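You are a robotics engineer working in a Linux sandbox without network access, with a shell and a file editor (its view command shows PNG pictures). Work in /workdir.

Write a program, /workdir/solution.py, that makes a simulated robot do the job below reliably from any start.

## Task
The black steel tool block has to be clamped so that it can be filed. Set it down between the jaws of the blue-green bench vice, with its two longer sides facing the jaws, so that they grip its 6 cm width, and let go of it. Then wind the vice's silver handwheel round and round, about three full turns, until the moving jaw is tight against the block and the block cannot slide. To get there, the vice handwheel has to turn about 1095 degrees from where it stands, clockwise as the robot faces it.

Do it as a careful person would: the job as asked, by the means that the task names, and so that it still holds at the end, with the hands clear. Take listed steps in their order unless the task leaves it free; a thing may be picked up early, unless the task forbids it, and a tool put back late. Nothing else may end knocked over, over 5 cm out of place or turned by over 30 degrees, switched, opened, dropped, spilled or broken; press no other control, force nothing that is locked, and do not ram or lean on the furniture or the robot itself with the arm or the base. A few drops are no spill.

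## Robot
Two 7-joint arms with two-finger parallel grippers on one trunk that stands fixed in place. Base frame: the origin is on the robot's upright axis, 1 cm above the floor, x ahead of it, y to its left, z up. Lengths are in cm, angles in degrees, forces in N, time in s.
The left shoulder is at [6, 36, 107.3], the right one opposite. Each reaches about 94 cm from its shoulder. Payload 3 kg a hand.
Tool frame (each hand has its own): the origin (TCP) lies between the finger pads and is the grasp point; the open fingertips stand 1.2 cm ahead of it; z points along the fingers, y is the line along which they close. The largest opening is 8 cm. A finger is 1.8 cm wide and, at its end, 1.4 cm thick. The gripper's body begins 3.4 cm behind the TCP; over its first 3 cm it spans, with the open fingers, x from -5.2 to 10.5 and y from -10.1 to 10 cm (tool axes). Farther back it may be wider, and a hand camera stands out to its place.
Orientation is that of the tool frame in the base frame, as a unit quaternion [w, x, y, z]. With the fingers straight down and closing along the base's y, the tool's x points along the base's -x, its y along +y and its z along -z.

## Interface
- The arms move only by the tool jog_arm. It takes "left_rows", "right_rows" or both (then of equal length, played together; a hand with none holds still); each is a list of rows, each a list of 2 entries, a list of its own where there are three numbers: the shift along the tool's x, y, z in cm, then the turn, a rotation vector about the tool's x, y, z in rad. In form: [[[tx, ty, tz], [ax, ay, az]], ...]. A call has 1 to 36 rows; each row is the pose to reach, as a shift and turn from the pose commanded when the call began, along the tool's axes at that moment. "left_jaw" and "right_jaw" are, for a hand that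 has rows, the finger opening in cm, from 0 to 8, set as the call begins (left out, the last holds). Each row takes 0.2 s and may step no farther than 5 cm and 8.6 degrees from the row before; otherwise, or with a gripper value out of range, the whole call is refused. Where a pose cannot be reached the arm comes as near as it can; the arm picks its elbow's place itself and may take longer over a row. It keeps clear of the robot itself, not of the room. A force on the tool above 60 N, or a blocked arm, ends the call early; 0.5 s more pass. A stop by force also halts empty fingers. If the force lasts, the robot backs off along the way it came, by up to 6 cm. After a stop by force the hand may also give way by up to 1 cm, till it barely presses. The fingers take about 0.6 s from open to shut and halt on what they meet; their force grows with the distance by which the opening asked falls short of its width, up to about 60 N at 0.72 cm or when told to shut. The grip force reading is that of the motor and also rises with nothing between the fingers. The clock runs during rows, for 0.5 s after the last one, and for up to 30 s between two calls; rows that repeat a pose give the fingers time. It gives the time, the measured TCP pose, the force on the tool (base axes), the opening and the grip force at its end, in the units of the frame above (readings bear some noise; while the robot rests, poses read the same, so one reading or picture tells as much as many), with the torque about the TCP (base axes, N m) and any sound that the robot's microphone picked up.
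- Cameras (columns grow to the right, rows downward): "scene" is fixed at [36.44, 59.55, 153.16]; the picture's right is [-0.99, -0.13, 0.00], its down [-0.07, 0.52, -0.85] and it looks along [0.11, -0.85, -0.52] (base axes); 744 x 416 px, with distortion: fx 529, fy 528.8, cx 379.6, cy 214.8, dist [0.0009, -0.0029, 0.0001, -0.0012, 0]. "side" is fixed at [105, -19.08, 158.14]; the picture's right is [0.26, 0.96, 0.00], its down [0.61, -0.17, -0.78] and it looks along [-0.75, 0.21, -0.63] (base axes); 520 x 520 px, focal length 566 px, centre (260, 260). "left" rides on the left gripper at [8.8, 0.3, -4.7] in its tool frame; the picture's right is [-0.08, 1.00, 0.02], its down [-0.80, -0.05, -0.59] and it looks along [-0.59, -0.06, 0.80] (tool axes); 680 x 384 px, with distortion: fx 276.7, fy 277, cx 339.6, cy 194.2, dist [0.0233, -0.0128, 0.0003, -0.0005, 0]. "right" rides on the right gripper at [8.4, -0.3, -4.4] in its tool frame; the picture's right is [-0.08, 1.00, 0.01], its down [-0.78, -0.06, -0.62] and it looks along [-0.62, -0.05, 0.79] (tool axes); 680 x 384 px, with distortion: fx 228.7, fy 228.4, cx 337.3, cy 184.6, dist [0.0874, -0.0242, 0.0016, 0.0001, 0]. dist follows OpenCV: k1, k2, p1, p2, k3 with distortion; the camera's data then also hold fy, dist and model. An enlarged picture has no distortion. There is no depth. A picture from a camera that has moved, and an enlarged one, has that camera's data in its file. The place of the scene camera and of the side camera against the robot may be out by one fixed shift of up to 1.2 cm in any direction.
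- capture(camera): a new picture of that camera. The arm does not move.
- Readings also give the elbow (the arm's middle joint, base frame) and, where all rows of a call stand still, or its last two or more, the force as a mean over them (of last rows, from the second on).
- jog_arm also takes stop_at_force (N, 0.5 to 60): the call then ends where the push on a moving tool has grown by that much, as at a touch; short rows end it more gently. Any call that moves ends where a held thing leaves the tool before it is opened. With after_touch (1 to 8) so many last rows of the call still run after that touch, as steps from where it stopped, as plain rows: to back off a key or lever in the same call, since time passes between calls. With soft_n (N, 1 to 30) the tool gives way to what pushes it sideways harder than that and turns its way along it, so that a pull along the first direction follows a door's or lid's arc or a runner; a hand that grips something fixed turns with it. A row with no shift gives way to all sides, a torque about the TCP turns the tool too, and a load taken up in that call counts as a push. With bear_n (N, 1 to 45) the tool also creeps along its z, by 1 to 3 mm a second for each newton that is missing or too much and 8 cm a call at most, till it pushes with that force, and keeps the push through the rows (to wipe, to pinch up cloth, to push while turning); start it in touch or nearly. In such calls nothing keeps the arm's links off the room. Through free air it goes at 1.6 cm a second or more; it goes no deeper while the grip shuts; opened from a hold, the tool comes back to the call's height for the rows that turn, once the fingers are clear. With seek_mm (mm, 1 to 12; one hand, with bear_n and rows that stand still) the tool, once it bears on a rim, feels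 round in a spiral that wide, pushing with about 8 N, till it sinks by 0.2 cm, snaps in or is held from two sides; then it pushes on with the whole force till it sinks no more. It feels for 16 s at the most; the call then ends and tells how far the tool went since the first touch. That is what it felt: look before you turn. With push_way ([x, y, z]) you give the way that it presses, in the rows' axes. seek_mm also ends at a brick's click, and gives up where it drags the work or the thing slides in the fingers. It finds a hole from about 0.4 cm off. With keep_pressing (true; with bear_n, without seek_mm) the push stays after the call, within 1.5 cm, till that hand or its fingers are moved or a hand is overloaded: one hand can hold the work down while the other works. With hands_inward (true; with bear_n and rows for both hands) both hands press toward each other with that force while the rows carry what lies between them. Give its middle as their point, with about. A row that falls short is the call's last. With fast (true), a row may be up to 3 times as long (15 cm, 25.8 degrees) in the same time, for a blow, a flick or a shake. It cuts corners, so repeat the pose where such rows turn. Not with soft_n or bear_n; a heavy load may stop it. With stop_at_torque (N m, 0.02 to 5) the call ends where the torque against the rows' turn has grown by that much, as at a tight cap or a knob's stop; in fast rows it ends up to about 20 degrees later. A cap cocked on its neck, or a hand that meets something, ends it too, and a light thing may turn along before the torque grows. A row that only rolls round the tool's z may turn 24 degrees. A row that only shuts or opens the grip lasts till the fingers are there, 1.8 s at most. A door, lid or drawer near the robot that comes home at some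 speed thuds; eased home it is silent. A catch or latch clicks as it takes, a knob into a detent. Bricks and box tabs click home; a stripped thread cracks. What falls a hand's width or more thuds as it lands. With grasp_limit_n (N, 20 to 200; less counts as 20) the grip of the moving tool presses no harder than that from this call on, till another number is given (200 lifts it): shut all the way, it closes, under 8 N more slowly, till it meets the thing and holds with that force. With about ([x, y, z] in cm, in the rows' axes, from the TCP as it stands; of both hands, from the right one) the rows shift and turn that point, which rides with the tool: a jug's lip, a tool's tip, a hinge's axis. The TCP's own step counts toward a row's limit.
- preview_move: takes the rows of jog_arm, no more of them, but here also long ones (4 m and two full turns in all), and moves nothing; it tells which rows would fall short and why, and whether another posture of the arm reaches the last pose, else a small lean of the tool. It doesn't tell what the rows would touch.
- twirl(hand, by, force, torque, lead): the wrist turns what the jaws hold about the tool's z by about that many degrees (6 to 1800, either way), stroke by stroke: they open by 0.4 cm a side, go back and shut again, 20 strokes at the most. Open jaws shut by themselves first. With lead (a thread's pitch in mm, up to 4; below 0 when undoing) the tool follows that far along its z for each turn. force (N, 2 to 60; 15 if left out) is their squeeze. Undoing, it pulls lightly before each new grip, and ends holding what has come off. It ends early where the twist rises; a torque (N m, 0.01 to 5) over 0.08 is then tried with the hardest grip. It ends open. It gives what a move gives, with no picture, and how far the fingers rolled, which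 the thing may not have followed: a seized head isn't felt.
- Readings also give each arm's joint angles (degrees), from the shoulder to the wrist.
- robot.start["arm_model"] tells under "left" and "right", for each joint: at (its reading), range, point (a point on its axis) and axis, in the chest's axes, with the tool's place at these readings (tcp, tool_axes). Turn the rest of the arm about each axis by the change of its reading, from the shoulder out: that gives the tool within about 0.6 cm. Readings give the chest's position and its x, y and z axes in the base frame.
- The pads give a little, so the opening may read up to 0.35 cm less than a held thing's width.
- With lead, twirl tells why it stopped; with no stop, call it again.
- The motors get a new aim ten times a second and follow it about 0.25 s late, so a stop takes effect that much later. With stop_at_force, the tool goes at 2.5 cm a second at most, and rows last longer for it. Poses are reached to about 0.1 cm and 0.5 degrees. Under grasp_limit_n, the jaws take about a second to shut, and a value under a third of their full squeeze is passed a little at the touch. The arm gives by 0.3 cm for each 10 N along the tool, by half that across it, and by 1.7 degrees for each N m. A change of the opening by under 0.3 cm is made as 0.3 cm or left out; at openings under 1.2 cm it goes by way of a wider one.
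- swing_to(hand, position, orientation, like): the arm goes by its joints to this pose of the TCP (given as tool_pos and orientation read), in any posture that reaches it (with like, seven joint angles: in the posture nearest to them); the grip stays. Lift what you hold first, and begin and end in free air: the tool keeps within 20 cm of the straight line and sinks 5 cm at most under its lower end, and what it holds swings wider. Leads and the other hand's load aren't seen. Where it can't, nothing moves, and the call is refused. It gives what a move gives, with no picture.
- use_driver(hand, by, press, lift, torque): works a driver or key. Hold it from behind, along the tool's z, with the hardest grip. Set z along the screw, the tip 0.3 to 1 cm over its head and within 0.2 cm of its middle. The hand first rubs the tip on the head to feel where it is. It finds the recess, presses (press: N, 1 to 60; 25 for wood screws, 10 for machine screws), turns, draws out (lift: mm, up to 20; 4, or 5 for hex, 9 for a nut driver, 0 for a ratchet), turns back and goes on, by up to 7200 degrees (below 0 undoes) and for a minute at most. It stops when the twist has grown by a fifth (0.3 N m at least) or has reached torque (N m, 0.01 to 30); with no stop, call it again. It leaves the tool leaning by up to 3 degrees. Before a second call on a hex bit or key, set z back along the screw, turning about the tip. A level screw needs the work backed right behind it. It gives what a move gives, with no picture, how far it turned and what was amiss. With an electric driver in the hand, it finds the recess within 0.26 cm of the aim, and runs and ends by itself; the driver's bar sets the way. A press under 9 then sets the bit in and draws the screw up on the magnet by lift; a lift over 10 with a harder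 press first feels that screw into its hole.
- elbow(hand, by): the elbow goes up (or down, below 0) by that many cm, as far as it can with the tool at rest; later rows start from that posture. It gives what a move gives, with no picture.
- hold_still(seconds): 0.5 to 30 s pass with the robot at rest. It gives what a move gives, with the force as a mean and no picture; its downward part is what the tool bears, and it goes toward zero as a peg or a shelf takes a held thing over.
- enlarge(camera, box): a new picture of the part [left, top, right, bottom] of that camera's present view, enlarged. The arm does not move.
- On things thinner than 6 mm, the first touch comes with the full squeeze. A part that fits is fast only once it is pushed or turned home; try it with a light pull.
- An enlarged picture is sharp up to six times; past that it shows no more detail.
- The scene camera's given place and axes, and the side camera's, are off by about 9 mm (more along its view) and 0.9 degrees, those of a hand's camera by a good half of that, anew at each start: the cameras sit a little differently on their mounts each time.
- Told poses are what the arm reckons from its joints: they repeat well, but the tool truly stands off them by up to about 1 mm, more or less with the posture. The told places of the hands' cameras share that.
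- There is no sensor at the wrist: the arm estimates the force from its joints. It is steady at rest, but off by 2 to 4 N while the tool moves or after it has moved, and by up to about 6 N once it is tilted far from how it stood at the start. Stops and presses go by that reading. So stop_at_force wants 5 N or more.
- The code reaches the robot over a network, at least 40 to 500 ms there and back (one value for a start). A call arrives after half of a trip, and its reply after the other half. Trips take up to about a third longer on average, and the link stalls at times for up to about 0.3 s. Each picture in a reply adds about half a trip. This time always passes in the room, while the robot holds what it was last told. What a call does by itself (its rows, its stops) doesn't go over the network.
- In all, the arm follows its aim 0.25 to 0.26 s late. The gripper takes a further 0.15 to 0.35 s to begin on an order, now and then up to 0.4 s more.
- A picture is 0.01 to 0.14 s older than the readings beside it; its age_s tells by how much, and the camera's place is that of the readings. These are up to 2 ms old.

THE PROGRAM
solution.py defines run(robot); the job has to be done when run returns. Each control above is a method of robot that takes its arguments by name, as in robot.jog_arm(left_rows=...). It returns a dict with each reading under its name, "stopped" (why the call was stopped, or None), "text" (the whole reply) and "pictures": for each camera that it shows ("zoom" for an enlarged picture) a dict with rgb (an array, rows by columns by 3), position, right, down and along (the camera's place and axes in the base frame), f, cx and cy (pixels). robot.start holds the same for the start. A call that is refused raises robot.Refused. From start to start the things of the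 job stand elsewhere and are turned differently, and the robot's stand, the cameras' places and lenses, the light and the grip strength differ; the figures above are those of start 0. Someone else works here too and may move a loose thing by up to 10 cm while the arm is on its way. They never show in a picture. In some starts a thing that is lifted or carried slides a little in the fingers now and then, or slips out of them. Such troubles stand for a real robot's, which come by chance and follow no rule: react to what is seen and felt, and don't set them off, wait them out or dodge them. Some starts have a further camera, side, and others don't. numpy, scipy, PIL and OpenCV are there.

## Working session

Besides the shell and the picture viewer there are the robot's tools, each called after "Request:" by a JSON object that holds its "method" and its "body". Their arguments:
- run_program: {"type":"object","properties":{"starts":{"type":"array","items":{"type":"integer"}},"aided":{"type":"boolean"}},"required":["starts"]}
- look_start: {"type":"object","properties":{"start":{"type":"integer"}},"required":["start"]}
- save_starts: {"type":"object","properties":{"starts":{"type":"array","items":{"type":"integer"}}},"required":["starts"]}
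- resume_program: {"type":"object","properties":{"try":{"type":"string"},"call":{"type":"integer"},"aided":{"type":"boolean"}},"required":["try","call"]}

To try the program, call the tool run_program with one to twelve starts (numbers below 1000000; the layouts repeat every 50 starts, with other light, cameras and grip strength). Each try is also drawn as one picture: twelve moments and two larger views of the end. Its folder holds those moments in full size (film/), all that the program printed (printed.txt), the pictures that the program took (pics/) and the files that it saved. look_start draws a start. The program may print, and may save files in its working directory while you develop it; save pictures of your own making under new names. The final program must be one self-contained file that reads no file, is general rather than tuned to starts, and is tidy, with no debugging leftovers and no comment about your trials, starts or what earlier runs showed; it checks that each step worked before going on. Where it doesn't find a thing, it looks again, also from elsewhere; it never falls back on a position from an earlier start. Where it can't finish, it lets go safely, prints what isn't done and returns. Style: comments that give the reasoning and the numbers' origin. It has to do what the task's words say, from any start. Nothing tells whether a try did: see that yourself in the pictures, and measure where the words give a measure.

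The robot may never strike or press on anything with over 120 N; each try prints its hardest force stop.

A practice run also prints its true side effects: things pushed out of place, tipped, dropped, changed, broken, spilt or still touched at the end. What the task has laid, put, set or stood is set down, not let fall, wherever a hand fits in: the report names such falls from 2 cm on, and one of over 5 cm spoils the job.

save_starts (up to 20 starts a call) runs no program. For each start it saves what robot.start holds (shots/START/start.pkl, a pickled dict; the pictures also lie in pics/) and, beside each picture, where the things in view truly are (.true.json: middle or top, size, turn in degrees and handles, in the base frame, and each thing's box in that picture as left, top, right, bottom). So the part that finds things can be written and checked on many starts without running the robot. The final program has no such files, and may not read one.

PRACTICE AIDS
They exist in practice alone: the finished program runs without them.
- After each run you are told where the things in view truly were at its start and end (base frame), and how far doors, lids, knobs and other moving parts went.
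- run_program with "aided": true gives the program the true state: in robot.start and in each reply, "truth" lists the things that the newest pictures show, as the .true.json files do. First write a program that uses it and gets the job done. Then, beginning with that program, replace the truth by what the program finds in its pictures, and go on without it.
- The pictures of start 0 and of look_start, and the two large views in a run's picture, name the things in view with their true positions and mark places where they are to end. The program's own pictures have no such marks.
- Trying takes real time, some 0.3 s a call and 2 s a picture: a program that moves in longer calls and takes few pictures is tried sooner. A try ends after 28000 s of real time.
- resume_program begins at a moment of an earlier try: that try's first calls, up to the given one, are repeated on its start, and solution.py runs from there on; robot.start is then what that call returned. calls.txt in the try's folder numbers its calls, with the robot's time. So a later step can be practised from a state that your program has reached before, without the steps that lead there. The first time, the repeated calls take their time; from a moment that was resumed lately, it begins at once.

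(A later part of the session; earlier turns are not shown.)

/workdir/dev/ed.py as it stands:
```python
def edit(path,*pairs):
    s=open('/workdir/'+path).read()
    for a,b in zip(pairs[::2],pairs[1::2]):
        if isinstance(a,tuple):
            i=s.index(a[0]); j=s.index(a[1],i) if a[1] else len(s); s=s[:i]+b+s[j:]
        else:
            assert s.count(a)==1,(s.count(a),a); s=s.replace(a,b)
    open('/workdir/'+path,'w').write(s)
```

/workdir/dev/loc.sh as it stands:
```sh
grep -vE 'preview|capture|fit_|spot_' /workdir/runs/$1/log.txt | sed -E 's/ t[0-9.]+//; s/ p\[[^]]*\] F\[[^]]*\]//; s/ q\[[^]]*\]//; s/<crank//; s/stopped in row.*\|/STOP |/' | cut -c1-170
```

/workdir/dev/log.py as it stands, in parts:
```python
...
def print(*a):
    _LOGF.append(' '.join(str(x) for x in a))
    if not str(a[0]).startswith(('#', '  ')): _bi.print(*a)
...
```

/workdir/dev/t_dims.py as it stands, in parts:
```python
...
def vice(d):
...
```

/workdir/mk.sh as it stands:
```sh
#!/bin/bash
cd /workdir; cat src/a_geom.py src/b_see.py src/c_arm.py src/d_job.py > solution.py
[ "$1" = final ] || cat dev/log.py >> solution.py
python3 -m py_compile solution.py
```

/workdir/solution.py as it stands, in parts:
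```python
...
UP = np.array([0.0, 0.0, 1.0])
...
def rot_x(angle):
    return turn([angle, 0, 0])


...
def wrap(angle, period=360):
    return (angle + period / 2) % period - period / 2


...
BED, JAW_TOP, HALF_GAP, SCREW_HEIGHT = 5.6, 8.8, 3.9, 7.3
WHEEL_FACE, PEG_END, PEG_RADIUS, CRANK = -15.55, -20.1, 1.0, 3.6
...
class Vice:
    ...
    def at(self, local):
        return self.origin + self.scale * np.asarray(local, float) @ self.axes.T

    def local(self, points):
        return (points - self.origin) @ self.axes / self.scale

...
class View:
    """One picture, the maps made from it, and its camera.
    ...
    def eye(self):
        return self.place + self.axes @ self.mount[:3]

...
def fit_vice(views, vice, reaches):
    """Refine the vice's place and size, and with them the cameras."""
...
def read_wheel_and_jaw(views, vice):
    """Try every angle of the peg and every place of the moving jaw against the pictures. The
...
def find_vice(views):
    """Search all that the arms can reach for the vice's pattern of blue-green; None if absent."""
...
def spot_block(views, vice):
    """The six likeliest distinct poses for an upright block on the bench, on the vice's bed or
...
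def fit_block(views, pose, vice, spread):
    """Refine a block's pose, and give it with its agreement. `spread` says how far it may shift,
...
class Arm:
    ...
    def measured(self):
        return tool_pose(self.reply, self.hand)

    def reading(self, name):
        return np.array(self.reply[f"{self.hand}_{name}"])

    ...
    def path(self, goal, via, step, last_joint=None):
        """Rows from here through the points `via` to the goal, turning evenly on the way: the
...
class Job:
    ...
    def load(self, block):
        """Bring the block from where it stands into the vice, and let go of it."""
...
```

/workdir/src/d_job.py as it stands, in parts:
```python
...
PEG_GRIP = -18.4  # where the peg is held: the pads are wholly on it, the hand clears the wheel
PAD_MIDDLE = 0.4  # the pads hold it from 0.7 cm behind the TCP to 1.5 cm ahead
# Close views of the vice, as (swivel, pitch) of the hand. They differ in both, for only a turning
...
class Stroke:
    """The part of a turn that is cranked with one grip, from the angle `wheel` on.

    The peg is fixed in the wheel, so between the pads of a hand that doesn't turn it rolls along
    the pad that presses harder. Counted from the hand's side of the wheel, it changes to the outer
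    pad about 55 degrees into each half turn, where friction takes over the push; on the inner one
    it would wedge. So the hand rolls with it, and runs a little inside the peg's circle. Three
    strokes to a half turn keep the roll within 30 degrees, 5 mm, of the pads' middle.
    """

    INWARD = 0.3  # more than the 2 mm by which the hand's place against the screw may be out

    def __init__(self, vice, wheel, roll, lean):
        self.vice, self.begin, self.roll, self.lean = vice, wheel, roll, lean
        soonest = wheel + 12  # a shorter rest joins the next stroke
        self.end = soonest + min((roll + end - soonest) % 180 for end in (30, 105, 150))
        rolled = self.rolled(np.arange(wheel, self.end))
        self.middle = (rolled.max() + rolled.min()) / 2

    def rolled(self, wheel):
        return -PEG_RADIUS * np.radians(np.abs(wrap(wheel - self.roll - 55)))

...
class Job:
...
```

```bash
cd /workdir && grep -l -- "-1.25:" runs/*/printed.txt | xargs cat; grep -h "RG est" runs/031_start57/log.txt | cut -c1-110; echo; grep -h "RG est" runs/031_start75/log.txt | cut -c1-110
```

```text
45 -1.5:-1.59 w1.48 | -1.25:-1.23 w1.93 | -1.0:-1.02 w1.99 | -0.75:-0.78 w2.02 | -0.5:-0.52 w2.04 | 0:0.03 w2.04 | 0.75:0.79 w2.04 | 1.0:0.98 w2.04 | 1.25:1.26 w2.02 | 1.5:1.51 w2.02 | 1.75:1.76 w1.93
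60 -1.5:-1.88 w0.0 | -1.25:-1.23 w1.88 | -1.0:-1.01 w1.96 | -0.75:-0.75 w2.02 | -0.5:-0.49 w2.04 | 0:-0.01 w2.04 | 0.75:0.77 w2.04 | 1.0:0.99 w2.04 | 1.25:1.25 w2.02 | 1.5:1.50 w2.02 | 1.75:1.74 w1.93
30 -1.5:-1.58 w1.57 | -1.25:-1.29 w1.9 | -1.0:-1.06 w1.99 | -0.75:-0.81 w2.02 | -0.5:-0.49 w2.04 | 0:0.02 w2.04 | 0.75:0.80 w2.04 | 1.0:0.97 w2.04 | 1.25:1.27 w2.02 | 1.5:1.47 w1.99 | 1.75:1.73 w1.9
  RG est -0 (120) true-est: open 0.5 grip 2.7 Fend [-0.  1. -2.] Fgrip [-2.  3.  3.] w 2.13
  RG est 30 (150) true-est: open 5.0 grip 5.5 Fend [-6. 10.  7.] Fgrip [-0.  1.  1.] w 2.13
  RG est 88 (208) true-est: open 0.3 grip 1.1 Fend [-6.  9.  6.] Fgrip [ 0. -1. -1.] w 2.13
  RG est 167 (287) true-est: open -8.5 grip -8.2 Fend [  4. -14.  -1.] Fgrip [ 2. -0. -3.] w 2.13
  RG est 213 (333) true-est: open -6.7 grip -4.6 Fend [  4.  -8. -14.] Fgrip [ 3. -1. -3.] w 2.13
  RG est 277 (37) true-est: open -7.5 grip -7.4 Fend [ -3.   3. -12.] Fgrip [-0. -0.  1.] w 2.13
  RG est 347 (107) true-est: open -10.5 grip -9.4 Fend [-10.  15.   2.] Fgrip [-6.  9.  7.] w 2.13
  RG est 391 (151) true-est: open -2.9 grip 0.5 Fend [-1.  6. 14.] Fgrip [1. 1. 3.] w 2.13
  RG est 445 (205) true-est: open 1.8 grip 1.8 Fend [-2.  3. 12.] Fgrip [-0.  1. -0.] w 2.13
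  RG est 527 (287) true-est: open -7.6 grip -7.5 Fend [  1. -16.   0.] Fgrip [ 2. -4.  2.] w 2.13
  RG est 572 (332) true-est: open -5.9 grip -4.6 Fend [ 4. -9. -3.] Fgrip [ 3. -3.  2.] w 2.13
  RG est 625 (25) true-est: open -0.1 grip -1.6 Fend [  3.  -1. -20.] Fgrip [-4.  4.  4.] w 2.13
  RG est 708 (108) true-est: open -11.3 grip -11.0 Fend [-3. 14.  6.] Fgrip [-8.  6.  6.] w 2.13
  RG est 750 (150) true-est: open -3.6 grip -0.1 Fend [-4. 10. 17.] Fgrip [-2.  2.  7.] w 2.13
  RG est 803 (203) true-est: open 2.1 grip 2.1 Fend [-3.  4. 13.] Fgrip [-1. -0. -1.] w 2.13
  RG est 886 (286) true-est: open -7.3 grip -7.0 Fend [  4. -13.   1.] Fgrip [-1. -2.  1.] w 2.13
  RG est 932 (332) true-est: open -5.6 grip -4.5 Fend [  1. -10.  -3.] Fgrip [ 2. -3.  1.] w 2.09
  RG est 993 (33) true-est: open -6.1 grip -5.9 Fend [  1.  -0. -18.] Fgrip [-2.  1.  2.] w 2.13
  RG est 1064 (104) true-est: open -11.1 grip -11.7 Fend [-3. 15.  1.] Fgrip [-5.  8. 10.] w 2.13
  RG est 12 (132) true-est: open 1081.7 grip 1081.6 Fend [-0.  2. -2.] Fgrip [-3.  4.  5.] w 2.13
  RG est 15 (135) true-est: open 1083.0 grip 1081.9 Fend [-14.  33.  12.] Fgrip [-4.  6.  3.] w 2.13

  RG est -0 (360) true-est: open 0.2 grip -0.1 Fend [-1. -2. -0.] Fgrip [1. 1. 1.] w 2.13
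  RG est 29 (29) true-est: open -3.3 grip -3.8 Fend [-4. 11.  6.] Fgrip [-1.  1.  1.] w 2.09
  RG est 106 (106) true-est: open -3.5 grip -4.4 Fend [  9. -17.   8.] Fgrip [  6. -13.   3.] w 2.05
  RG est 152 (152) true-est: open -1.7 grip 0.3 Fend [  7. -18.   2.] Fgrip [-0. -6.  0.] w 2.09
  RG est 210 (210) true-est: open -2.2 grip -2.1 Fend [  4. -12.  -0.] Fgrip [ 0. -1. -1.] w 2.09
  RG est 285 (285) true-est: open -0.3 grip -0.6 Fend [ -7.  11. -12.] Fgrip [-4.  9.  0.] w 2.09
  RG est 328 (328) true-est: open 2.2 grip 2.2 Fend [-7. 15. -7.] Fgrip [ 3. -0. -1.] w 2.09
  RG est 387 (27) true-est: open -3.6 grip -3.3 Fend [-3. 15.  1.] Fgrip [-0.  0.  0.] w 2.13
  RG est 467 (107) true-est: open -5.2 grip -5.9 Fend [  5. -13.   8.] Fgrip [  2. -11.  -1.] w 2.05
  RG est 512 (152) true-est: open -2.1 grip -0.1 Fend [  5. -22.   1.] Fgrip [ 1. -7.  2.] w 2.09
  RG est 571 (211) true-est: open -2.5 grip -2.6 Fend [ -1. -11.   1.] Fgrip [-0. -0. -0.] w 2.09
  RG est 645 (285) true-est: open -0.3 grip -0.9 Fend [ -5.  13. -12.] Fgrip [-7. 11. -1.] w 2.09
  RG est 687 (327) true-est: open 3.0 grip 3.0 Fend [-7. 16. -4.] Fgrip [-0. -0. -0.] w 2.09
  RG est 748 (28) true-est: open -4.4 grip -3.8 Fend [-6. 14. -1.] Fgrip [ 0.  0. -1.] w 2.13
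  RG est 826 (106) true-est: open -3.9 grip -4.6 Fend [  7. -11.   8.] Fgrip [ 3. -8. -2.] w 2.05
  RG est 873 (153) true-est: open -2.1 grip -0.5 Fend [  9. -18.  -1.] Fgrip [ 2. -5.  1.] w 2.09
  RG est 930 (210) true-est: open -2.9 grip -3.2 Fend [  5. -11.   1.] Fgrip [1. 1. 1.] w 2.09
  RG est 1004 (284) true-est: open -0.7 grip -1.5 Fend [-4. 11. -8.] Fgrip [-2.  7. -0.] w 2.05
  RG est 1047 (327) true-est: open 2.8 grip 2.9 Fend [-5. 14. -6.] Fgrip [ 2.  2. -0.] w 2.09
  RG est 1065 (345) true-est: open 3.8 grip 2.1 Fend [-3.  8. -7.] Fgrip [-0.  1. -1.] w 2.09
```

```bash
cd /workdir && python3 - <<'E'
import sys; sys.path.insert(0,'dev')
from ed import edit
edit('src/d_job.py',
"PAD_MIDDLE = 0.4  # the pads hold it from 0.7 cm behind the TCP to 1.5 cm ahead",
"PAD_MIDDLE = 0.35  # the pads hold it from 0.8 cm behind the TCP to 1.5 cm ahead",
"pad about 55 degrees", "pad about 45 degrees",
"wheel - self.roll - 55", "wheel - self.roll - 45",
"(30, 105, 150)", "(30, 100, 150)")
E
cat > dev/exp_lag2.py <<'E'

_sw = Job.sweep
def _sweep(self, st, end):
    wheel, free = _sw(self, st, end); arm, v = self.arm, self.vice
    T = {t['name']: t for t in self.robot._r.capture(camera=arm.hand).get('truth', [])}
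    w = T.get('vice handwheel', {}).get('now', np.nan)
    q = v.local(arm.measured[0]) - [0, 0, SCREW_HEIGHT]
    off = rot_x(-st.roll) @ (q - rot_x(w if w == w else 0) @ (CRANK * UP))
    print(f"  RG at {(wheel - st.roll) % 360:.0f} true-est {wrap(w - wheel):.1f} off {off[2]:.2f} F {np.round(rot_x(-st.roll) @ (arm.reading('force') @ v.axes))} w {arm.reading('gripper_width')}")
    return wheel, free
Job.sweep = _sweep
E
./mk.sh; cat dev/exp_lag2.py >> solution.py
```

```text
(no output)
```

Request:
{"method": "run_program", "body": {"starts": [125,57,52,175], "aided": true}}

```text
start 125: the program ran to its end; ended at 328 s after 192 calls; force stops 0; side effects: none; picture: runs/034_start125/film.png
truly, at the start (base frame, cm): tool block middle [64.5, 4.9, 92.6], turned -96.0 degrees; vice jaws top [72.3, -13.7, 95.3], turned -88.0 degrees; vice handwheel middle [56.3, -14.1, 97.5], turned to -0.0 degrees (shut 0.0, open 360.0); vice jaw middle [66.2, -13.9, 97.1], slid to -0.0 (shut -1.6, open 2.6); oilstone middle [67.3, 19.8, 90.6], turned -105.0 degrees; blast cabinet door middle [63.4, -64.9, 113.1], turned to 0.0 degrees (shut 0.0, open 110.0)
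truly, at the end (base frame, cm): tool block middle [73.3, -13.7, 98.5], turned -88.0 degrees; vice jaws top [72.3, -13.7, 95.3], turned -88.0 degrees; vice handwheel middle [56.3, -14.3, 97.5], turned to 1099.5 degrees (shut 0.0, open 360.0); vice jaw middle [68.1, -13.8, 97.1], slid to 1.93 (shut -1.6, open 2.6); blast cabinet door middle [63.4, -64.9, 113.1], turned to 0.0 degrees (shut 0.0, open 110.0); wire brush middle [83.9, 12.1, 91.5], turned -115.0 degrees; oilstone middle [67.3, 19.8, 90.6], turned -105.0 degrees
truly, parts that move: vice handwheel turns from 0 (shut) to 360 (open) degrees: -0 at the start, -0 to 1099.6 on the way, 1099.5 at the end; vice jaw slides from -16 (shut) to 26 (open) mm: -0 at the start, -0 to 19.3 on the way, 19.3 at the end; blast cabinet door turns from 0 (shut) to 110 (open) degrees: 0 at the start, 0 to 0 on the way, 0 at the end; wire wheel brush turns from 0 (shut) to 360 (open) degrees: 0 at the start, 0 to 0 on the way, 0 at the end; finishing bench right drawer slides from 0 (shut) to 393 (open) mm: 0 at the start, 0 to 0 on the way, 0 at the end
Looking again, since the block is not between the fingers.
The block is clamped; the handwheel has turned 1100 degrees.

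start 57: the program ran to its end; ended at 458 s after 372 calls; force stops 0; side effects: none; picture: runs/034_start57/film.png
truly, at the start (base frame, cm): tool block middle [43.2, -42.6, 93.8], turned -30.0 degrees; vice jaws top [35.0, -66.3, 96.6], turned -139.0 degrees; vice handwheel middle [24.3, -54.0, 98.8], turned to -0.0 degrees (shut 0.0, open 360.0); vice jaw middle [30.9, -61.6, 98.4], slid to -0.0 (shut -1.6, open 2.7)
truly, at the end (base frame, cm): tool block middle [35.5, -67.1, 99.8], turned 41.0 degrees; vice jaws top [35.0, -66.3, 96.6], turned -139.0 degrees; vice handwheel middle [24.2, -54.1, 98.8], turned to 1098.7 degrees (shut 0.0, open 360.0); vice jaw middle [32.2, -63.1, 98.4], slid to 1.96 (shut -1.6, open 2.7); wire brush middle [59.8, -55.4, 92.8], turned -173.0 degrees; oilstone middle [59.5, -40.2, 91.8], turned -147.0 degrees
truly, parts that move: vice handwheel turns from 0 (shut) to 360 (open) degrees: -0 at the start, -0 to 1098.7 on the way, 1098.7 at the end; vice jaw slides from -16 (shut) to 27 (open) mm: -0 at the start, -0 to 19.6 on the way, 19.6 at the end; finishing bench right drawer slides from 0 (shut) to 399 (open) mm: 0 at the start, 0 to 0 on the way, 0 at the end
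Looking again, since the hand could not push the peg on.
The block is clamped; the handwheel has turned 1097 degrees.

start 52: the program ran to its end; ended at 299 s after 205 calls; force stops 0; side effects: none; picture: runs/034_start52/film.png
truly, at the start (base frame, cm): tool block middle [50.5, 55.8, 93.0], turned 6.0 degrees; vice jaws top [61.5, 42.3, 95.8], turned -44.0 degrees; vice handwheel middle [50.3, 30.6, 98.0], turned to 0.0 degrees (shut 0.0, open 360.0)
truly, at the end (base frame, cm): tool block middle [62.3, 43.0, 99.0], turned -44.0 degrees; vice jaws top [61.5, 42.3, 95.8], turned -44.0 degrees; vice handwheel middle [50.4, 30.5, 98.0], turned to 1099.7 degrees (shut 0.0, open 360.0); vice jaw middle [58.6, 39.3, 97.6], slid to 1.96 (shut -1.6, open 2.7); oilstone middle [32.0, 58.8, 91.0], turned -67.0 degrees
truly, parts that move: vice handwheel turns from 0 (shut) to 360 (open) degrees: 0 at the start, 0 to 1099.8 on the way, 1099.7 at the end; vice jaw slides from -16 (shut) to 27 (open) mm: 0 at the start, 0 to 19.6 on the way, 19.6 at the end; finishing bench right drawer slides from 0 (shut) to 397 (open) mm: 0 at the start, 0 to 0 on the way, 0 at the end; wire wheel brush turns from 0 (shut) to 360 (open) degrees: 0 at the start, 0 to 0 on the way, 0 at the end; wire wheel motor switch turns from 0 (shut) to 90 (open) degrees: 0 at the start, 0 to 0 on the way, 0 at the end
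Looking again, since the block is not where it was.
Looking again, since the block is not between the fingers.
The block is clamped; the handwheel has turned 1102 degrees.

start 175: the program ran to its end; ended at 274 s after 174 calls; force stops 0; side effects: none; picture: runs/034_start175/film.png
truly, at the start (base frame, cm): tool block middle [64.5, 4.9, 92.6], turned -96.0 degrees; vice jaws top [72.3, -13.7, 95.3], turned -88.0 degrees; vice handwheel middle [56.3, -14.1, 97.5], turned to -0.0 degrees (shut 0.0, open 360.0)
truly, at the end (base frame, cm): tool block middle [73.3, -13.7, 98.5], turned -88.0 degrees; vice jaws top [72.3, -13.7, 95.3], turned -88.0 degrees; vice handwheel middle [56.3, -14.3, 97.5], turned to 1099.5 degrees (shut 0.0, open 360.0); vice jaw middle [68.1, -13.8, 97.1], slid to 1.93 (shut -1.6, open 2.6); blast cabinet door middle [63.4, -64.9, 113.1], turned to 0.0 degrees (shut 0.0, open 110.0); wire brush middle [83.9, 12.1, 91.5], turned -115.0 degrees; oilstone middle [67.3, 19.8, 90.6], turned -105.0 degrees
truly, parts that move: vice handwheel turns from 0 (shut) to 360 (open) degrees: -0 at the start, -0 to 1100 on the way, 1099.5 at the end; vice jaw slides from -16 (shut) to 26 (open) mm: -0 at the start, -0 to 19.3 on the way, 19.3 at the end; wire wheel brush turns from 0 (shut) to 360 (open) degrees: 0 at the start, 0 to 0 on the way, 0 at the end; blast cabinet door turns from 0 (shut) to 110 (open) degrees: 0 at the start, 0 to 0 on the way, 0 at the end; finishing bench right drawer slides from 0 (shut) to 393 (open) mm: 0 at the start, 0 to 0 on the way, 0 at the end
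The block is clamped; the handwheel has turned 1099 degrees.
```

```bash
cd /workdir && for s in 125 57 52 175; do echo "== $s"; grep -h "approach_wheel \[" runs/034_start$s/log.txt; grep -h "RG at" runs/034_start$s/log.txt | sed -E 's/  RG at //; s/true-est //; s/ F .* w / w/' | paste -sd'|' ; done; bash dev/loc.sh 034_start57 | grep -B28 "could not push" | cut -c1-140
```

```text
== 125
    approach_wheel [0, 45]
33 -2.1 off 0.50 w2.09|102 -2.1 off -0.37 w2.07|150 1.0 off -0.08 w2.11|210 -4.1 off 0.05 w2.11|283 -1.9 off 1.10 w2.07|330 3.4 off 0.68 w2.11|32 -3.5 off 0.50 w2.11|100 -1.3 off -0.24 w2.07|151 1.1 off -0.08 w2.11|208 -2.9 off 0.01 w2.11|283 -2.0 off 1.05 w2.07|329 3.3 off 0.62 w2.11|33 -3.9 off 0.53 w2.09|103 -4.0 off -0.44 w2.07|151 -0.5 off -0.20 w2.09|211 -4.2 off -0.03 w2.11|283 -1.8 off 1.05 w2.07|328 3.9 off 0.62 w2.11|345 4.2 off -0.14 w2.07
== 57
    approach_wheel [-120, 45]
    approach_wheel [-120, 45]
150 4.0 off 0.10 w2.13|208 1.5 off 0.03 w2.13|282 -5.1 off 1.17 w2.13|333 -4.7 off 1.11 w2.13|38 -6.6 off 0.85 w2.13|100 -7.4 off -0.69 w2.13|150 -1.4 off -0.60 w2.09|206 2.2 off -0.18 w2.13|282 -5.9 off 1.23 w2.13|333 -5.4 off 1.17 w2.13|25 -2.0 off 0.91 w2.17|101 -7.1 off -0.63 w2.13|151 -2.2 off -0.62 w2.13|206 2.4 off -0.13 w2.13|281 -4.7 off 1.14 w2.13|332 -4.3 off 1.12 w2.13|30 -3.6 off 0.97 w2.17|100 -9.0 off -0.71 w2.13
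== 52
    approach_wheel [0, 45]
28 -2.4 off 0.46 w2.15|100 -1.3 off -0.27 w2.11|147 1.7 off -0.05 w2.11|200 -2.3 off 0.09 w2.15|286 -7.0 off 1.41 w2.07|330 -1.7 off 1.05 w2.11|31 -2.5 off 0.75 w2.11|101 -1.0 off -0.23 w2.11|148 2.9 off 0.05 w2.11|202 -2.0 off 0.15 w2.15|286 -7.1 off 1.42 w2.07|331 -2.1 off 1.07 w2.11|31 -2.5 off 0.83 w2.11|101 -0.4 off -0.22 w2.11|146 2.9 off 0.08 w2.11|199 -1.8 off 0.21 w2.15|286 -6.3 off 1.39 w2.11|330 -2.3 off 1.03 w2.11
== 175
    approach_wheel [0, 45]
35 -2.8 off 0.54 w2.08|103 -0.7 off -0.23 w2.08|151 2.2 off 0.03 w2.11|213 -4.1 off 0.03 w2.08|284 0.8 off 0.89 w2.08|331 4.3 off 0.54 w2.11|35 -3.6 off 0.59 w2.08|103 -0.5 off -0.23 w2.08|152 2.3 off 0.01 w2.11|213 -4.7 off 0.08 w2.11|285 -1.9 off 1.07 w2.08|331 3.2 off 0.69 w2.11|34 -3.1 off 0.61 w2.08|100 3.6 off 0.09 w2.08|149 5.7 off 0.31 w2.11|212 -4.0 off 0.01 w2.11|285 -1.9 off 1.06 w2.08|331 3.3 off 0.68 w2.11|347 2.9 off -0.06 w2.08
#176 move<press_on l n1 w2.13/25.7 |loc[-18.47, 2.09, 3.21] d[0.09, 0.77, 0.06] a0.5 Fv[-6.0, 16.0, 4.0]
#177 move<press_on l n1 w2.13/25.8 |loc[-18.46, 2.06, 3.22] d[0.19, 0.95, -0.2] a0.6 Fv[-4.0, 17.0, 1.0]
#178 move<press_on l n1 w2.13/26.3 |loc[-18.48, 1.62, 3.44] d[0.23, 0.7, -0.2] a0.5 Fv[2.0, 15.0, -1.0]
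#179 move<press_on l n1 w2.13/26.3 |loc[-18.46, 1.38, 3.53] d[0.23, 0.69, -0.29] a0.5 Fv[0.0, 16.0, -0.0]
#180 move<press_on l n1 w2.09/26.2 |loc[-18.47, 1.29, 3.56] d[0.2, 0.86, -0.41] a0.7 Fv[1.0, 17.0, -3.0]
#181 move<press_on l n1 w2.13/26.5 |loc[-18.46, 1.08, 3.66] d[0.2, 0.9, -0.43] a0.8 Fv[-3.0, 18.0, -3.0]
#182 move<press_on l n1 w2.13/26.0 |loc[-18.47, 0.86, 3.73] d[0.25, 0.95, -0.46] a0.8 Fv[-0.0, 19.0, -2.0]
#183 move<press_on l n1 w2.13/25.7 |loc[-18.46, 0.51, 3.81] d[0.27, 0.86, -0.49] a0.8 Fv[3.0, 17.0, -4.0]
#184 move<press_on l n1 w2.13/26.2 |loc[-18.47, 0.11, 3.9] d[0.21, 0.73, -0.44] a0.6 Fv[2.0, 16.0, -3.0]
#185 move<press_on l n1 w2.13/26.0 |loc[-18.47, -0.17, 3.93] d[0.18, 0.73, -0.42] a0.5 Fv[-0.0, 17.0, -3.0]
#186 move<press_on l n1 w2.13/25.9 |loc[-18.47, -0.3, 3.92] d[0.19, 0.89, -0.43] a0.5 Fv[-0.0, 19.0, -4.0]
#187 move<press_on l n1 w2.09/25.7 |loc[-18.44, -0.4, 3.94] d[0.22, 1.09, -0.36] a0.7 Fv[-3.0, 22.0, -2.0]
#188 move<press_on l n1 w2.13/26.1 |loc[-18.44, -0.48, 3.94] d[0.26, 1.3, -0.34] a0.8 Fv[-4.0, 25.0, -2.0]
#189 move<press_on l n1 w2.13/25.5 |loc[-18.45, -0.65, 3.94] d[0.33, 1.42, -0.31] a0.7 Fv[-2.0, 28.0, -1.0]
#190 move<press_on l n1 w2.13/25.9 |loc[-18.46, -0.83, 3.94] d[0.36, 1.53, -0.29] a0.7 Fv[-4.0, 31.0, 1.0]
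#191 move<press_on l n1 w2.13/26.2 |loc[-18.48, -0.98, 3.94] d[0.4, 1.66, -0.28] a0.8 Fv[-2.0, 33.0, 1.0]
#192 move<press_on l n1 w2.13/26.0 |loc[-18.42, -1.1, 3.94] d[0.49, 1.83, -0.24] a0.9 Fv[-3.0, 35.0, 0.0]
#193 move<press_on l n1 w2.13/26.4 |loc[-18.43, -1.16, 3.94] d[0.54, 2.06, -0.17] a0.9 Fv[-2.0, 36.0, -0.0]
#194 move<press_on l n1 w2.13/26.0 left hand out of reach, approached as far as the arm can: row 1 (row 1: the arm would meet the other arm;
#195 move<leave_wheel l n1 w2.13/26.0 |loc[-18.43, -1.15, 3.94] d[0.07, -1.19, 0.0] a0.4 Fv[12.0, 11.0, -2.0]
#196 move<leave_wheel l n1 w2.13/25.9 |loc[-18.43, -1.15, 3.94] d[-0.32, -1.56, 0.06] a0.6 Fv[3.0, 7.0, -0.0]
#197 move<leave_wheel l n1 w2.13/25.2 |loc[-18.43, -1.15, 3.94] d[-0.43, -1.78, 0.08] a0.8 Fv[3.0, 5.0, -0.0]
#198 grip<leave_wheel l n1 w4.52/0.1 |loc[-18.44, -1.16, 3.94] d[-0.44, -1.79, 0.08] a0.8 Fv[-1.0, 3.0, 1.0]
#199 move<leave_wheel l n13 w4.52/0.1 |loc[-18.48, 9.09, -1.98] d[-0.04, -0.13, 0.08] a0.1 Fv[0.0, 1.0, 3.0]
#201 travel<look_at l n25 w8.02/0.0 |loc[-16.55, 11.74, 10.26] d[0.0, 0.06, 0.07] a0.3 Fv[-0.0, 2.0, -2.0]
#204 travel<look_at l n8 w8.02/0.2 |loc[-19.73, 4.15, 13.29] d[-0.04, 0.06, -0.01] a0.2 Fv[1.0, 0.0, -0.0]
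#207 travel<look_at l n4 w8.02/0.2 |loc[-19.27, 7.01, 12.32] d[-0.03, 0.05, -0.04] a0.3 Fv[-0.0, 1.0, -1.0]
    read_wheel_and_jaw [34.92, -66.375, 90.591, -49.148, 1.074, 12.561, 1.736]
Looking again, since the hand could not push the peg on.
```

```bash
cd /workdir && python3 - <<'E'
import sys; sys.path.insert(0,'dev')
from ed import edit
edit('src/d_job.py',
"PAD_MIDDLE = 0.35  # the pads hold it from 0.8 cm behind the TCP to 1.5 cm ahead",
"PAD_MIDDLE = 0.25  # the pads hold it from 1 cm behind the TCP to 1.5 cm ahead",
"rolled = self.rolled(np.arange(wheel, self.end))", "rolled = self.rolled(np.arange(wheel, self.end + 15))  # with room for overrun and creep")
E
./mk.sh; cat dev/exp_lag2.py >> solution.py
```

```text
(no output)
```

Request:
{"method": "run_program", "body": {"starts": [225,207,152,84], "aided": true}}

```text
start 225: the program ran to its end; ended at 294 s after 176 calls; force stops 0; side effects: none; picture: runs/035_start225/film.png
truly, at the start (base frame, cm): tool block middle [64.5, 4.9, 92.6], turned -96.0 degrees; vice jaws top [72.3, -13.7, 95.3], turned -88.0 degrees; vice handwheel middle [56.3, -14.1, 97.5], turned to -0.0 degrees (shut 0.0, open 360.0); oilstone middle [67.3, 19.8, 90.6], turned -105.0 degrees; vice jaw middle [66.2, -13.9, 97.1], slid to -0.0 (shut -1.6, open 2.6); blast cabinet door middle [63.4, -64.9, 113.1], turned to 0.0 degrees (shut 0.0, open 110.0)
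truly, at the end (base frame, cm): tool block middle [73.3, -13.6, 98.5], turned -88.0 degrees; vice jaws top [72.3, -13.7, 95.3], turned -88.0 degrees; vice handwheel middle [56.3, -14.3, 97.5], turned to 1099.4 degrees (shut 0.0, open 360.0); vice jaw middle [68.1, -13.8, 97.1], slid to 1.93 (shut -1.6, open 2.6); blast cabinet door middle [63.4, -64.9, 113.1], turned to 0.0 degrees (shut 0.0, open 110.0); wire brush middle [83.9, 12.1, 91.5], turned -115.0 degrees; oilstone middle [67.3, 19.8, 90.6], turned -105.0 degrees
truly, parts that move: vice handwheel turns from 0 (shut) to 360 (open) degrees: -0 at the start, -0.1 to 1099.6 on the way, 1099.4 at the end; vice jaw slides from -16 (shut) to 26 (open) mm: -0 at the start, -0 to 19.3 on the way, 19.3 at the end; blast cabinet door turns from 0 (shut) to 110 (open) degrees: 0 at the start, 0 to 0 on the way, 0 at the end; wire wheel brush turns from 0 (shut) to 360 (open) degrees: 0 at the start, 0 to 0 on the way, 0 at the end; finishing bench right drawer slides from 0 (shut) to 393 (open) mm: 0 at the start, 0 to 0 on the way, 0 at the end
The block is clamped; the handwheel has turned 1100 degrees.

start 207: the program ran to its end; ended at 286 s after 365 calls; force stops 0; side effects: none; picture: runs/035_start207/film.png
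truly, at the start (base frame, cm): tool block middle [43.2, -42.6, 93.8], turned -30.0 degrees; vice jaws top [34.9, -66.3, 96.6], turned -139.0 degrees; vice handwheel middle [24.3, -54.0, 98.8], turned to -0.0 degrees (shut 0.0, open 360.0); vice jaw middle [30.9, -61.6, 98.4], slid to -0.0 (shut -1.6, open 2.7); wire brush middle [59.8, -55.4, 92.8], turned -173.0 degrees
truly, at the end (base frame, cm): tool block middle [35.5, -67.2, 99.8], turned 41.0 degrees; vice jaws top [34.9, -66.3, 96.6], turned -139.0 degrees; vice handwheel middle [24.2, -54.1, 98.8], turned to 1098.0 degrees (shut 0.0, open 360.0); vice jaw middle [32.2, -63.1, 98.4], slid to 1.96 (shut -1.6, open 2.7); wire brush middle [59.8, -55.4, 92.8], turned -173.0 degrees; oilstone middle [59.5, -40.3, 91.8], turned -147.0 degrees
truly, parts that move: vice handwheel turns from 0 (shut) to 360 (open) degrees: -0 at the start, -0 to 1098.1 on the way, 1098 at the end; vice jaw slides from -16 (shut) to 27 (open) mm: -0 at the start, -0 to 19.6 on the way, 19.6 at the end; finishing bench right drawer slides from 0 (shut) to 399 (open) mm: 0 at the start, 0 to 0 on the way, 0 at the end
The block is clamped; the handwheel has turned 1096 degrees.

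start 152: the program ran to its end; ended at 332 s after 189 calls; force stops 0; side effects: none; picture: runs/035_start152/film.png
truly, at the start (base frame, cm): tool block middle [50.5, 55.8, 93.0], turned 6.0 degrees; vice jaws top [61.6, 42.3, 95.8], turned -44.0 degrees; vice handwheel middle [50.3, 30.6, 98.0], turned to 0.0 degrees (shut 0.0, open 360.0); vice jaw middle [57.3, 37.8, 97.6], slid to 0.0 (shut -1.6, open 2.7); oilstone middle [32.0, 58.8, 91.0], turned -67.0 degrees
truly, at the end (base frame, cm): tool block middle [62.3, 43.0, 99.0], turned -44.0 degrees; vice jaws top [61.6, 42.3, 95.8], turned -44.0 degrees; vice handwheel middle [50.4, 30.5, 98.0], turned to 1100.2 degrees (shut 0.0, open 360.0); vice jaw middle [58.6, 39.2, 97.6], slid to 1.96 (shut -1.6, open 2.7); oilstone middle [32.0, 58.8, 91.0], turned -67.0 degrees
truly, parts that move: vice handwheel turns from 0 (shut) to 360 (open) degrees: 0 at the start, -1.7 to 1100.3 on the way, 1100.2 at the end; vice jaw slides from -16 (shut) to 27 (open) mm: 0 at the start, 0 to 19.6 on the way, 19.6 at the end; finishing bench right drawer slides from 0 (shut) to 397 (open) mm: 0 at the start, 0 to 0 on the way, 0 at the end; wire wheel brush turns from 0 (shut) to 360 (open) degrees: 0 at the start, 0 to 0 on the way, 0 at the end; wire wheel motor switch turns from 0 (shut) to 90 (open) degrees: -0 at the start, -0 to -0 on the way, -0 at the end
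Looking again, since the block is not where it was.
The block is clamped; the handwheel has turned 1104 degrees.

start 84: the program ran to its end; ended at 364 s after 228 calls; force stops 0; side effects: none; picture: runs/035_start84/film.png
truly, at the start (base frame, cm): tool block middle [63.6, 7.4, 84.8], turned 29.0 degrees; vice jaws top [69.0, -10.8, 87.3], turned -91.0 degrees; vice handwheel middle [54.3, -10.6, 89.3], turned to 0.0 degrees (shut 0.0, open 360.0); blast cabinet door middle [58.9, -57.5, 103.7], turned to 0.0 degrees (shut 0.0, open 110.0); vice jaw middle [63.4, -10.7, 88.9], slid to 0.0 (shut -1.5, open 2.4); oilstone middle [62.7, 20.7, 82.9], turned -143.0 degrees
truly, at the end (base frame, cm): tool block middle [69.9, -10.8, 90.2], turned 89.0 degrees; vice jaws top [69.0, -10.8, 87.3], turned -91.0 degrees; vice handwheel middle [54.3, -10.7, 89.3], turned to 1101.7 degrees (shut 0.0, open 360.0); vice jaw middle [65.2, -10.7, 88.9], slid to 1.78 (shut -1.5, open 2.4); wire brush middle [75.6, 9.7, 83.8], turned -78.0 degrees; oilstone middle [62.7, 20.7, 82.9], turned -143.0 degrees; rusty hub middle [91.6, -2.5, 84.4], turned -172.0 degrees; blast cabinet door middle [58.9, -57.5, 103.7], turned to 0.0 degrees (shut 0.0, open 110.0)
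truly, parts that move: vice handwheel turns from 0 (shut) to 360 (open) degrees: 0 at the start, 0 to 1102.5 on the way, 1101.7 at the end; blast cabinet door turns from 0 (shut) to 110 (open) degrees: 0 at the start, 0 to 0 on the way, 0 at the end; vice jaw slides from -15 (shut) to 24 (open) mm: 0 at the start, 0 to 17.8 on the way, 17.8 at the end; finishing bench right drawer slides from 0 (shut) to 361 (open) mm: 0 at the start, 0 to 0 on the way, 0 at the end; wire wheel brush turns from 0 (shut) to 360 (open) degrees: 0 at the start, 0 to 0 on the way, 0 at the end
Looking again, since the block is not where it was.
Looking again, since the block is not between the fingers.
Looking again, since the block is not between the fingers.
Looking again, since the block is not between the fingers.
The block is clamped; the handwheel has turned 1102 degrees.
```

```bash
cd /workdir && for s in 225 207 152 84; do echo "== $s"; grep -h "approach_wheel \[" runs/035_start$s/log.txt; grep -h "RG at" runs/035_start$s/log.txt | sed -E 's/  RG at //; s/true-est //; s/ F .* w / w/' | paste -sd'|' ; done
```

```text
== 225
    approach_wheel [0, 45]
29 -0.9 off 0.33 w2.11|101 -1.6 off -0.28 w2.07|150 0.8 off -0.13 w2.09|210 -1.9 off 0.03 w2.11|283 0.4 off 0.63 w2.07|328 2.2 off 0.43 w2.09|30 -4.0 off 0.35 w2.11|101 -0.7 off -0.24 w2.07|150 2.4 off -0.04 w2.11|211 -3.2 off 0.11 w2.11|282 0.8 off 0.64 w2.07|328 2.3 off 0.37 w2.09|31 -4.7 off 0.33 w2.11|98 -0.8 off -0.19 w2.09|150 1.4 off -0.10 w2.09|211 -2.8 off 0.04 w2.11|281 1.8 off 0.57 w2.07|327 3.7 off 0.28 w2.09|341 2.5 off -0.34 w2.11
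== 207
    approach_wheel [-120, 60]
154 1.0 off 0.15 w2.15|212 -5.0 off 0.12 w2.13|285 -4.5 off 1.04 w2.1|334 -0.1 off 0.79 w2.13|37 -2.9 off 0.56 w2.1|104 -0.7 off -0.26 w2.11|153 2.2 off 0.07 w2.15|212 -4.6 off 0.12 w2.13|286 -5.7 off 1.13 w2.1|333 -0.3 off 0.84 w2.13|36 -2.3 off 0.60 w2.1|104 0.1 off -0.23 w2.11|153 1.6 off 0.02 w2.13|212 -4.9 off 0.12 w2.13|286 -5.2 off 1.12 w2.1|334 -0.7 off 0.81 w2.11|35 -2.0 off 0.60 w2.11|98 -1.5 off -0.14 w2.13
== 152
    approach_wheel [0, 45]
25 -1.6 off 0.34 w2.15|103 -3.5 off -0.44 w2.11|151 0.6 off -0.20 w2.11|215 -3.9 off 0.02 w2.11|285 0.7 off 0.66 w2.11|330 1.7 off 0.50 w2.11|22 -2.5 off 0.40 w2.15|105 -3.5 off -0.44 w2.11|151 0.6 off -0.15 w2.11|214 -3.5 off 0.02 w2.11|284 -1.0 off 0.80 w2.11|329 -0.2 off 0.58 w2.11|26 -2.5 off 0.52 w2.15|103 -2.2 off -0.36 w2.11|152 1.6 off -0.09 w2.15|216 -4.4 off 0.08 w2.11|284 -1.3 off 0.77 w2.11|330 -0.3 off 0.64 w2.11
== 84
    approach_wheel [0, 45]
35 -2.3 off 0.33 w1.92|104 -2.1 off -0.35 w1.9|153 3.2 off 0.18 w1.94|217 -6.2 off 0.18 w1.92|286 -2.6 off 0.90 w1.92|333 2.8 off 0.49 w1.94|34 -2.4 off 0.49 w1.92|104 -1.8 off -0.34 w1.9|153 4.5 off 0.20 w1.94|218 -7.6 off 0.21 w1.92|286 -4.1 off 1.03 w1.9|332 1.8 off 0.59 w1.94|33 -1.8 off 0.49 w1.92|105 -3.1 off -0.40 w1.9|153 2.3 off 0.11 w1.94|215 -5.9 off 0.18 w1.94|285 -3.0 off 0.96 w1.9|332 2.3 off 0.56 w1.94
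```

```bash
cd /workdir && cat dev/slips.py; cat dev/slide.py; for n in 032 034 035; do python3 dev/slips.py $n; done 2>&1 | cut -c1-200 | head -50; grep -c preview runs/035_start207/calls.txt; bash dev/loc.sh 035_start207 | tail -22 | cut -c1-150
```

```text
import re,glob,numpy as np
n=0;tot=0
for f in sorted(glob.glob('runs/0*/log.txt')):
    if int(f[5:8])<int(__import__('sys').argv[1]): continue
    L=open(f).read().split('\n'); t0=None; out=[]
    for l in L:
        m=re.match(r'#(\d+) t([\d.]+) (\S+) [lr] n(\d+) p(\[.*?\]) F(\[.*?\]) w([\d.]+)/([\d.]+)',l)
        if not m: continue
        t=float(m[2]); p=np.array(eval(m[5])); w=float(m[7]); g=float(m[8])
        if m[3].startswith('grip<pick_up'): t0=t; p0=last=p; d=0; k=0; g0=g; continue
        if t0 is None: continue
        if 'carry' not in m[3]: out.append(f'ok({t-t0:.0f}s,g{g0:.0f})'); t0=None; continue
        d+=np.linalg.norm(p-last); last=p; k+=1
        if 'left the tool' in l or g<10 or w<2.5:
            out.append(f'SLIP(call{k} {t-t0:.1f}s {d:.0f}cm w{w} g{g0:.0f})'); t0=None
    if out: print(f[5:-8],*out)
import re,glob,sys,numpy as np
for f in sorted(glob.glob('runs/0*/log.txt')):
    if int(f[5:8])<int(sys.argv[1]): continue
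    L=open(f).read().split('\n'); out=[]; s=1; wt=None
    for l in L:
        if 'fit_vice' in l: s=eval(l.split('fit_vice')[1])[4]
        m=re.match(r'#(\d+) t([\d.]+) (\S+) [lr] n(\d+) p(\[.*?\]) F(\[.*?\]) w([\d.]+)/([\d.]+)',l)
        if not m: continue
        p=np.array(eval(m[5])); F=eval(m[6])
        if m[3].startswith('grip<pick_up'): p0=p; wt=None; w0=m[7]
        if 'carry' in m[3]:
            if wt is None: wt=F[2]
            if 'left the tool' in l: out.append('LOST'+('(thud)' if 'thud' in l else ''))
            elif 'changed by as much' in l: out.append(f'slid {p[2]-p0[2]-5.6*s:.2f} wt {wt} g {m[8]} w {w0}>{m[7]}')
    if out: print(f[5:-8],*out)
032_start125 SLIP(call1 1.7s 6cm w0.0 g35) SLIP(call1 2.3s 10cm w0.0 g35) ok(14s,g35)
032_start157 ok(14s,g60)
032_start50 ok(16s,g58)
032_start53 SLIP(call1 2.2s 10cm w0.0 g61) SLIP(call1 2.1s 11cm w2.5 g61) SLIP(call1 1.7s 6cm w0.0 g61) ok(15s,g61)
032_start59 SLIP(call1 1.6s 5cm w2.54 g61) SLIP(call1 2.3s 11cm w2.54 g61) ok(17s,g61)
032_start81 ok(14s,g64)
032_start82 ok(14s,g37)
032_start83 ok(15s,g30)
034_start125 SLIP(call1 2.3s 11cm w0.0 g35) ok(16s,g35)
034_start175 ok(15s,g35)
034_start52 SLIP(call1 1.5s 6cm w0.0 g52) ok(14s,g52)
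034_start57 ok(17s,g27)
035_start152 ok(16s,g36)
035_start207 ok(14s,g37)
035_start225 ok(14s,g45)
035_start84 SLIP(call1 1.8s 6cm w0.0 g67) SLIP(call1 2.6s 10cm w0.29 g67) SLIP(call1 1.8s 7cm w0.0 g67) ok(15s,g67)
034_start125 SLIP(call1 2.3s 11cm w0.0 g35) ok(16s,g35)
034_start175 ok(15s,g35)
034_start52 SLIP(call1 1.5s 6cm w0.0 g52) ok(14s,g52)
034_start57 ok(17s,g27)
035_start152 ok(16s,g36)
035_start207 ok(14s,g37)
035_start225 ok(14s,g45)
035_start84 SLIP(call1 1.8s 6cm w0.0 g67) SLIP(call1 2.6s 10cm w0.29 g67) SLIP(call1 1.8s 7cm w0.0 g67) ok(15s,g67)
035_start152 ok(16s,g36)
035_start207 ok(14s,g37)
035_start225 ok(14s,g45)
035_start84 SLIP(call1 1.8s 6cm w0.0 g67) SLIP(call1 2.6s 10cm w0.29 g67) SLIP(call1 1.8s 7cm w0.0 g67) ok(15s,g67)
207
#301 move<press_on l n1 w2.13/37.1 |loc[-18.95, -0.49, 3.4] d[0.51, 1.89, -0.49] a0.9 Fv[-1.0, 34.0, -2.0]
#302 move<press_on l n1 w2.15/37.9 |loc[-18.94, -0.64, 3.41] d[0.54, 2.02, -0.46] a0.9 Fv[-4.0, 36.0, -1.0]
#303 move<press_on l n1 w2.15/37.1 |loc[-18.93, -0.79, 3.45] d[0.61, 2.16, -0.38] a0.9 Fv[-4.0, 39.0, -2.0]
#304 move<press_on l n1 w2.13/37.2 |loc[-18.9, -1.13, 3.56] d[0.7, 2.06, -0.22] a0.9 Fv[-1.0, 37.0, 2.0]
#305 move<press_on l n1 w2.13/37.0 |loc[-18.89, -1.14, 3.56] d[0.73, 2.36, -0.18] a0.9 Fv[-2.0, 41.0, 3.0]
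#306 move<press_on l n1 w2.13/36.6 |loc[-18.9, -1.28, 3.55] d[0.75, 2.4, -0.15] a1.0 Fv[-3.0, 42.0, 4.0]
#307 move<press_on l n1 w2.13/37.1 |loc[-18.91, -1.28, 3.55] d[0.79, 2.55, -0.12] a0.9 Fv[-3.0, 44.0, 4.0]
#308 move<press_on l n1 w2.13/36.5 |loc[-18.91, -1.32, 3.55] d[0.85, 2.6, -0.08] a1.0 Fv[-4.0, 46.0, 6.0]
#309 move<press_on l n1 w2.15/37.0 |loc[-18.91, -1.4, 3.54] d[0.9, 2.61, -0.06] a1.1 Fv[-0.0, 46.0, 5.0]
#310 move<press_on l n1 w2.13/36.7 |loc[-18.91, -1.4, 3.54] d[0.9, 2.71, -0.02] a1.1 Fv[-0.0, 46.0, 6.0]
    press_on [1101.78, np.False_]
#311 grip<nip_up l n1 w2.13/37.7 |loc[-18.91, -1.4, 3.54] d[0.9, 2.71, -0.02] a1.1 Fv[-0.0, 46.0, 6.0]
#312 nip_up l n8 w2.13/36.7 |loc[-18.92, -1.62, 3.56] d[0.9, 2.47, -0.0] a1.6 Fv[0.0, 41.0, 6.0]
#313 move<leave_wheel l n1 w2.13/36.5 |loc[-18.92, -1.62, 3.56] d[0.89, 1.09, -0.18] a1.3 Fv[18.0, 11.0, 0.0]
#314 move<leave_wheel l n1 w2.13/37.0 |loc[-18.92, -1.63, 3.56] d[0.27, 0.71, -0.2] a1.2 Fv[1.0, 12.0, 1.0]
#315 move<leave_wheel l n1 w2.13/37.3 |loc[-18.92, -1.63, 3.56] d[0.24, 0.3, -0.24] a1.0 Fv[6.0, 4.0, -2.0]
#316 grip<leave_wheel l n1 w4.53/0.1 |loc[-18.92, -1.61, 3.56] d[0.24, 0.32, -0.24] a1.0 Fv[0.0, 2.0, 1.0]
#317 move<leave_wheel l n14 w4.53/0.0 |loc[-19.11, 8.62, -2.48] d[-0.2, -0.33, 0.06] a0.7 Fv[2.0, -0.0, 2.0]
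#319 travel<look_at l n22 w8.0/0.2 |loc[-18.02, 10.34, 12.36] d[0.09, 0.07, -0.0] a0.5 Fv[0.0, 1.0, -1.0]
#346 travel<look_at l n6 w8.0/0.1 |loc[-19.68, 4.9, 14.52] d[0.06, 0.06, 0.05] a0.2 Fv[-2.0, -0.0, -0.0]
    read_wheel_and_jaw [34.951, -66.284, 90.572, -49.146, 1.073, 16.153, 1.825]
The block is clamped; the handwheel has turned 1096 degrees.
```

```bash
cd /workdir && ./mk.sh final && ls shots | head -3 && cat > dev/t_blank.py <<'E'
import sys, pickle, time, numpy as np, warnings
sys.path.insert(0, '/workdir')
import solution as S
st = pickle.load(open('/workdir/shots/1/start.pkl', 'rb'))
def views(f):
    return [S.View(c, {**p, 'rgb': f(np.asarray(p['rgb']))}, np.zeros(6), st) for c, p in st['pictures'].items()]
good = views(lambda a: a); vice = S.find_vice(good); print(vice.values.round(2))
rng = np.random.default_rng(0)
for name, f in dict(black=lambda a: a * 0, grey=lambda a: a * 0 + 120, noise=lambda a: rng.integers(0, 255, a.shape), flip=lambda a: a[::-1].copy()).items():
    v = views(f); t = time.time()
    print(name, S.find_vice(v), len(S.spot_block(v, vice)), [round(x[1], 2) for x in S.spot_block(v, vice)[:2]],
          round(S.fit_block(v, (vice.at((0, 20, 0)), np.eye(3)), vice, S.RESTING)[1], 2),
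          round(S.fit_block(v[:1], (vice.at((0, 500, 0)), np.eye(3)), vice, S.RESTING)[1], 2),
          S.fit_vice(v, vice, (14, 3)).values.round(1), S.read_wheel_and_jaw(v, vice).values[5:].round(1), round(time.time() - t))
E
OMP_NUM_THREADS=1 python3 dev/t_blank.py
```

```text
0
1
10
[ 63.18 -20.09  77.    -3.12   0.95   0.     0.  ]
black None 0 [] 0.0 0.0 [ 63.2 -20.1  77.   -3.1   0.9   0.    0. ] [-180.    -1.5] 12
grey None 0 [] 0.0 0.0 [ 63.2 -20.1  77.   -3.1   0.9   0.    0. ] [-180.    -1.5] 12
noise <solution.Vice object at 0x7f9a54f19d50> 6 [np.float32(0.15), np.float32(0.14)] 0.73 0.0 [ 63.2 -20.2  77.2  -3.2   1.    0.    0. ] [-96.2   0.4] 12
flip None 6 [np.float32(0.66), np.float32(0.6)] 0.29 0.0 [ 62.5 -20.5  77.3  -1.6   0.9   0.    0. ] [-101.4    0.4] 14
```

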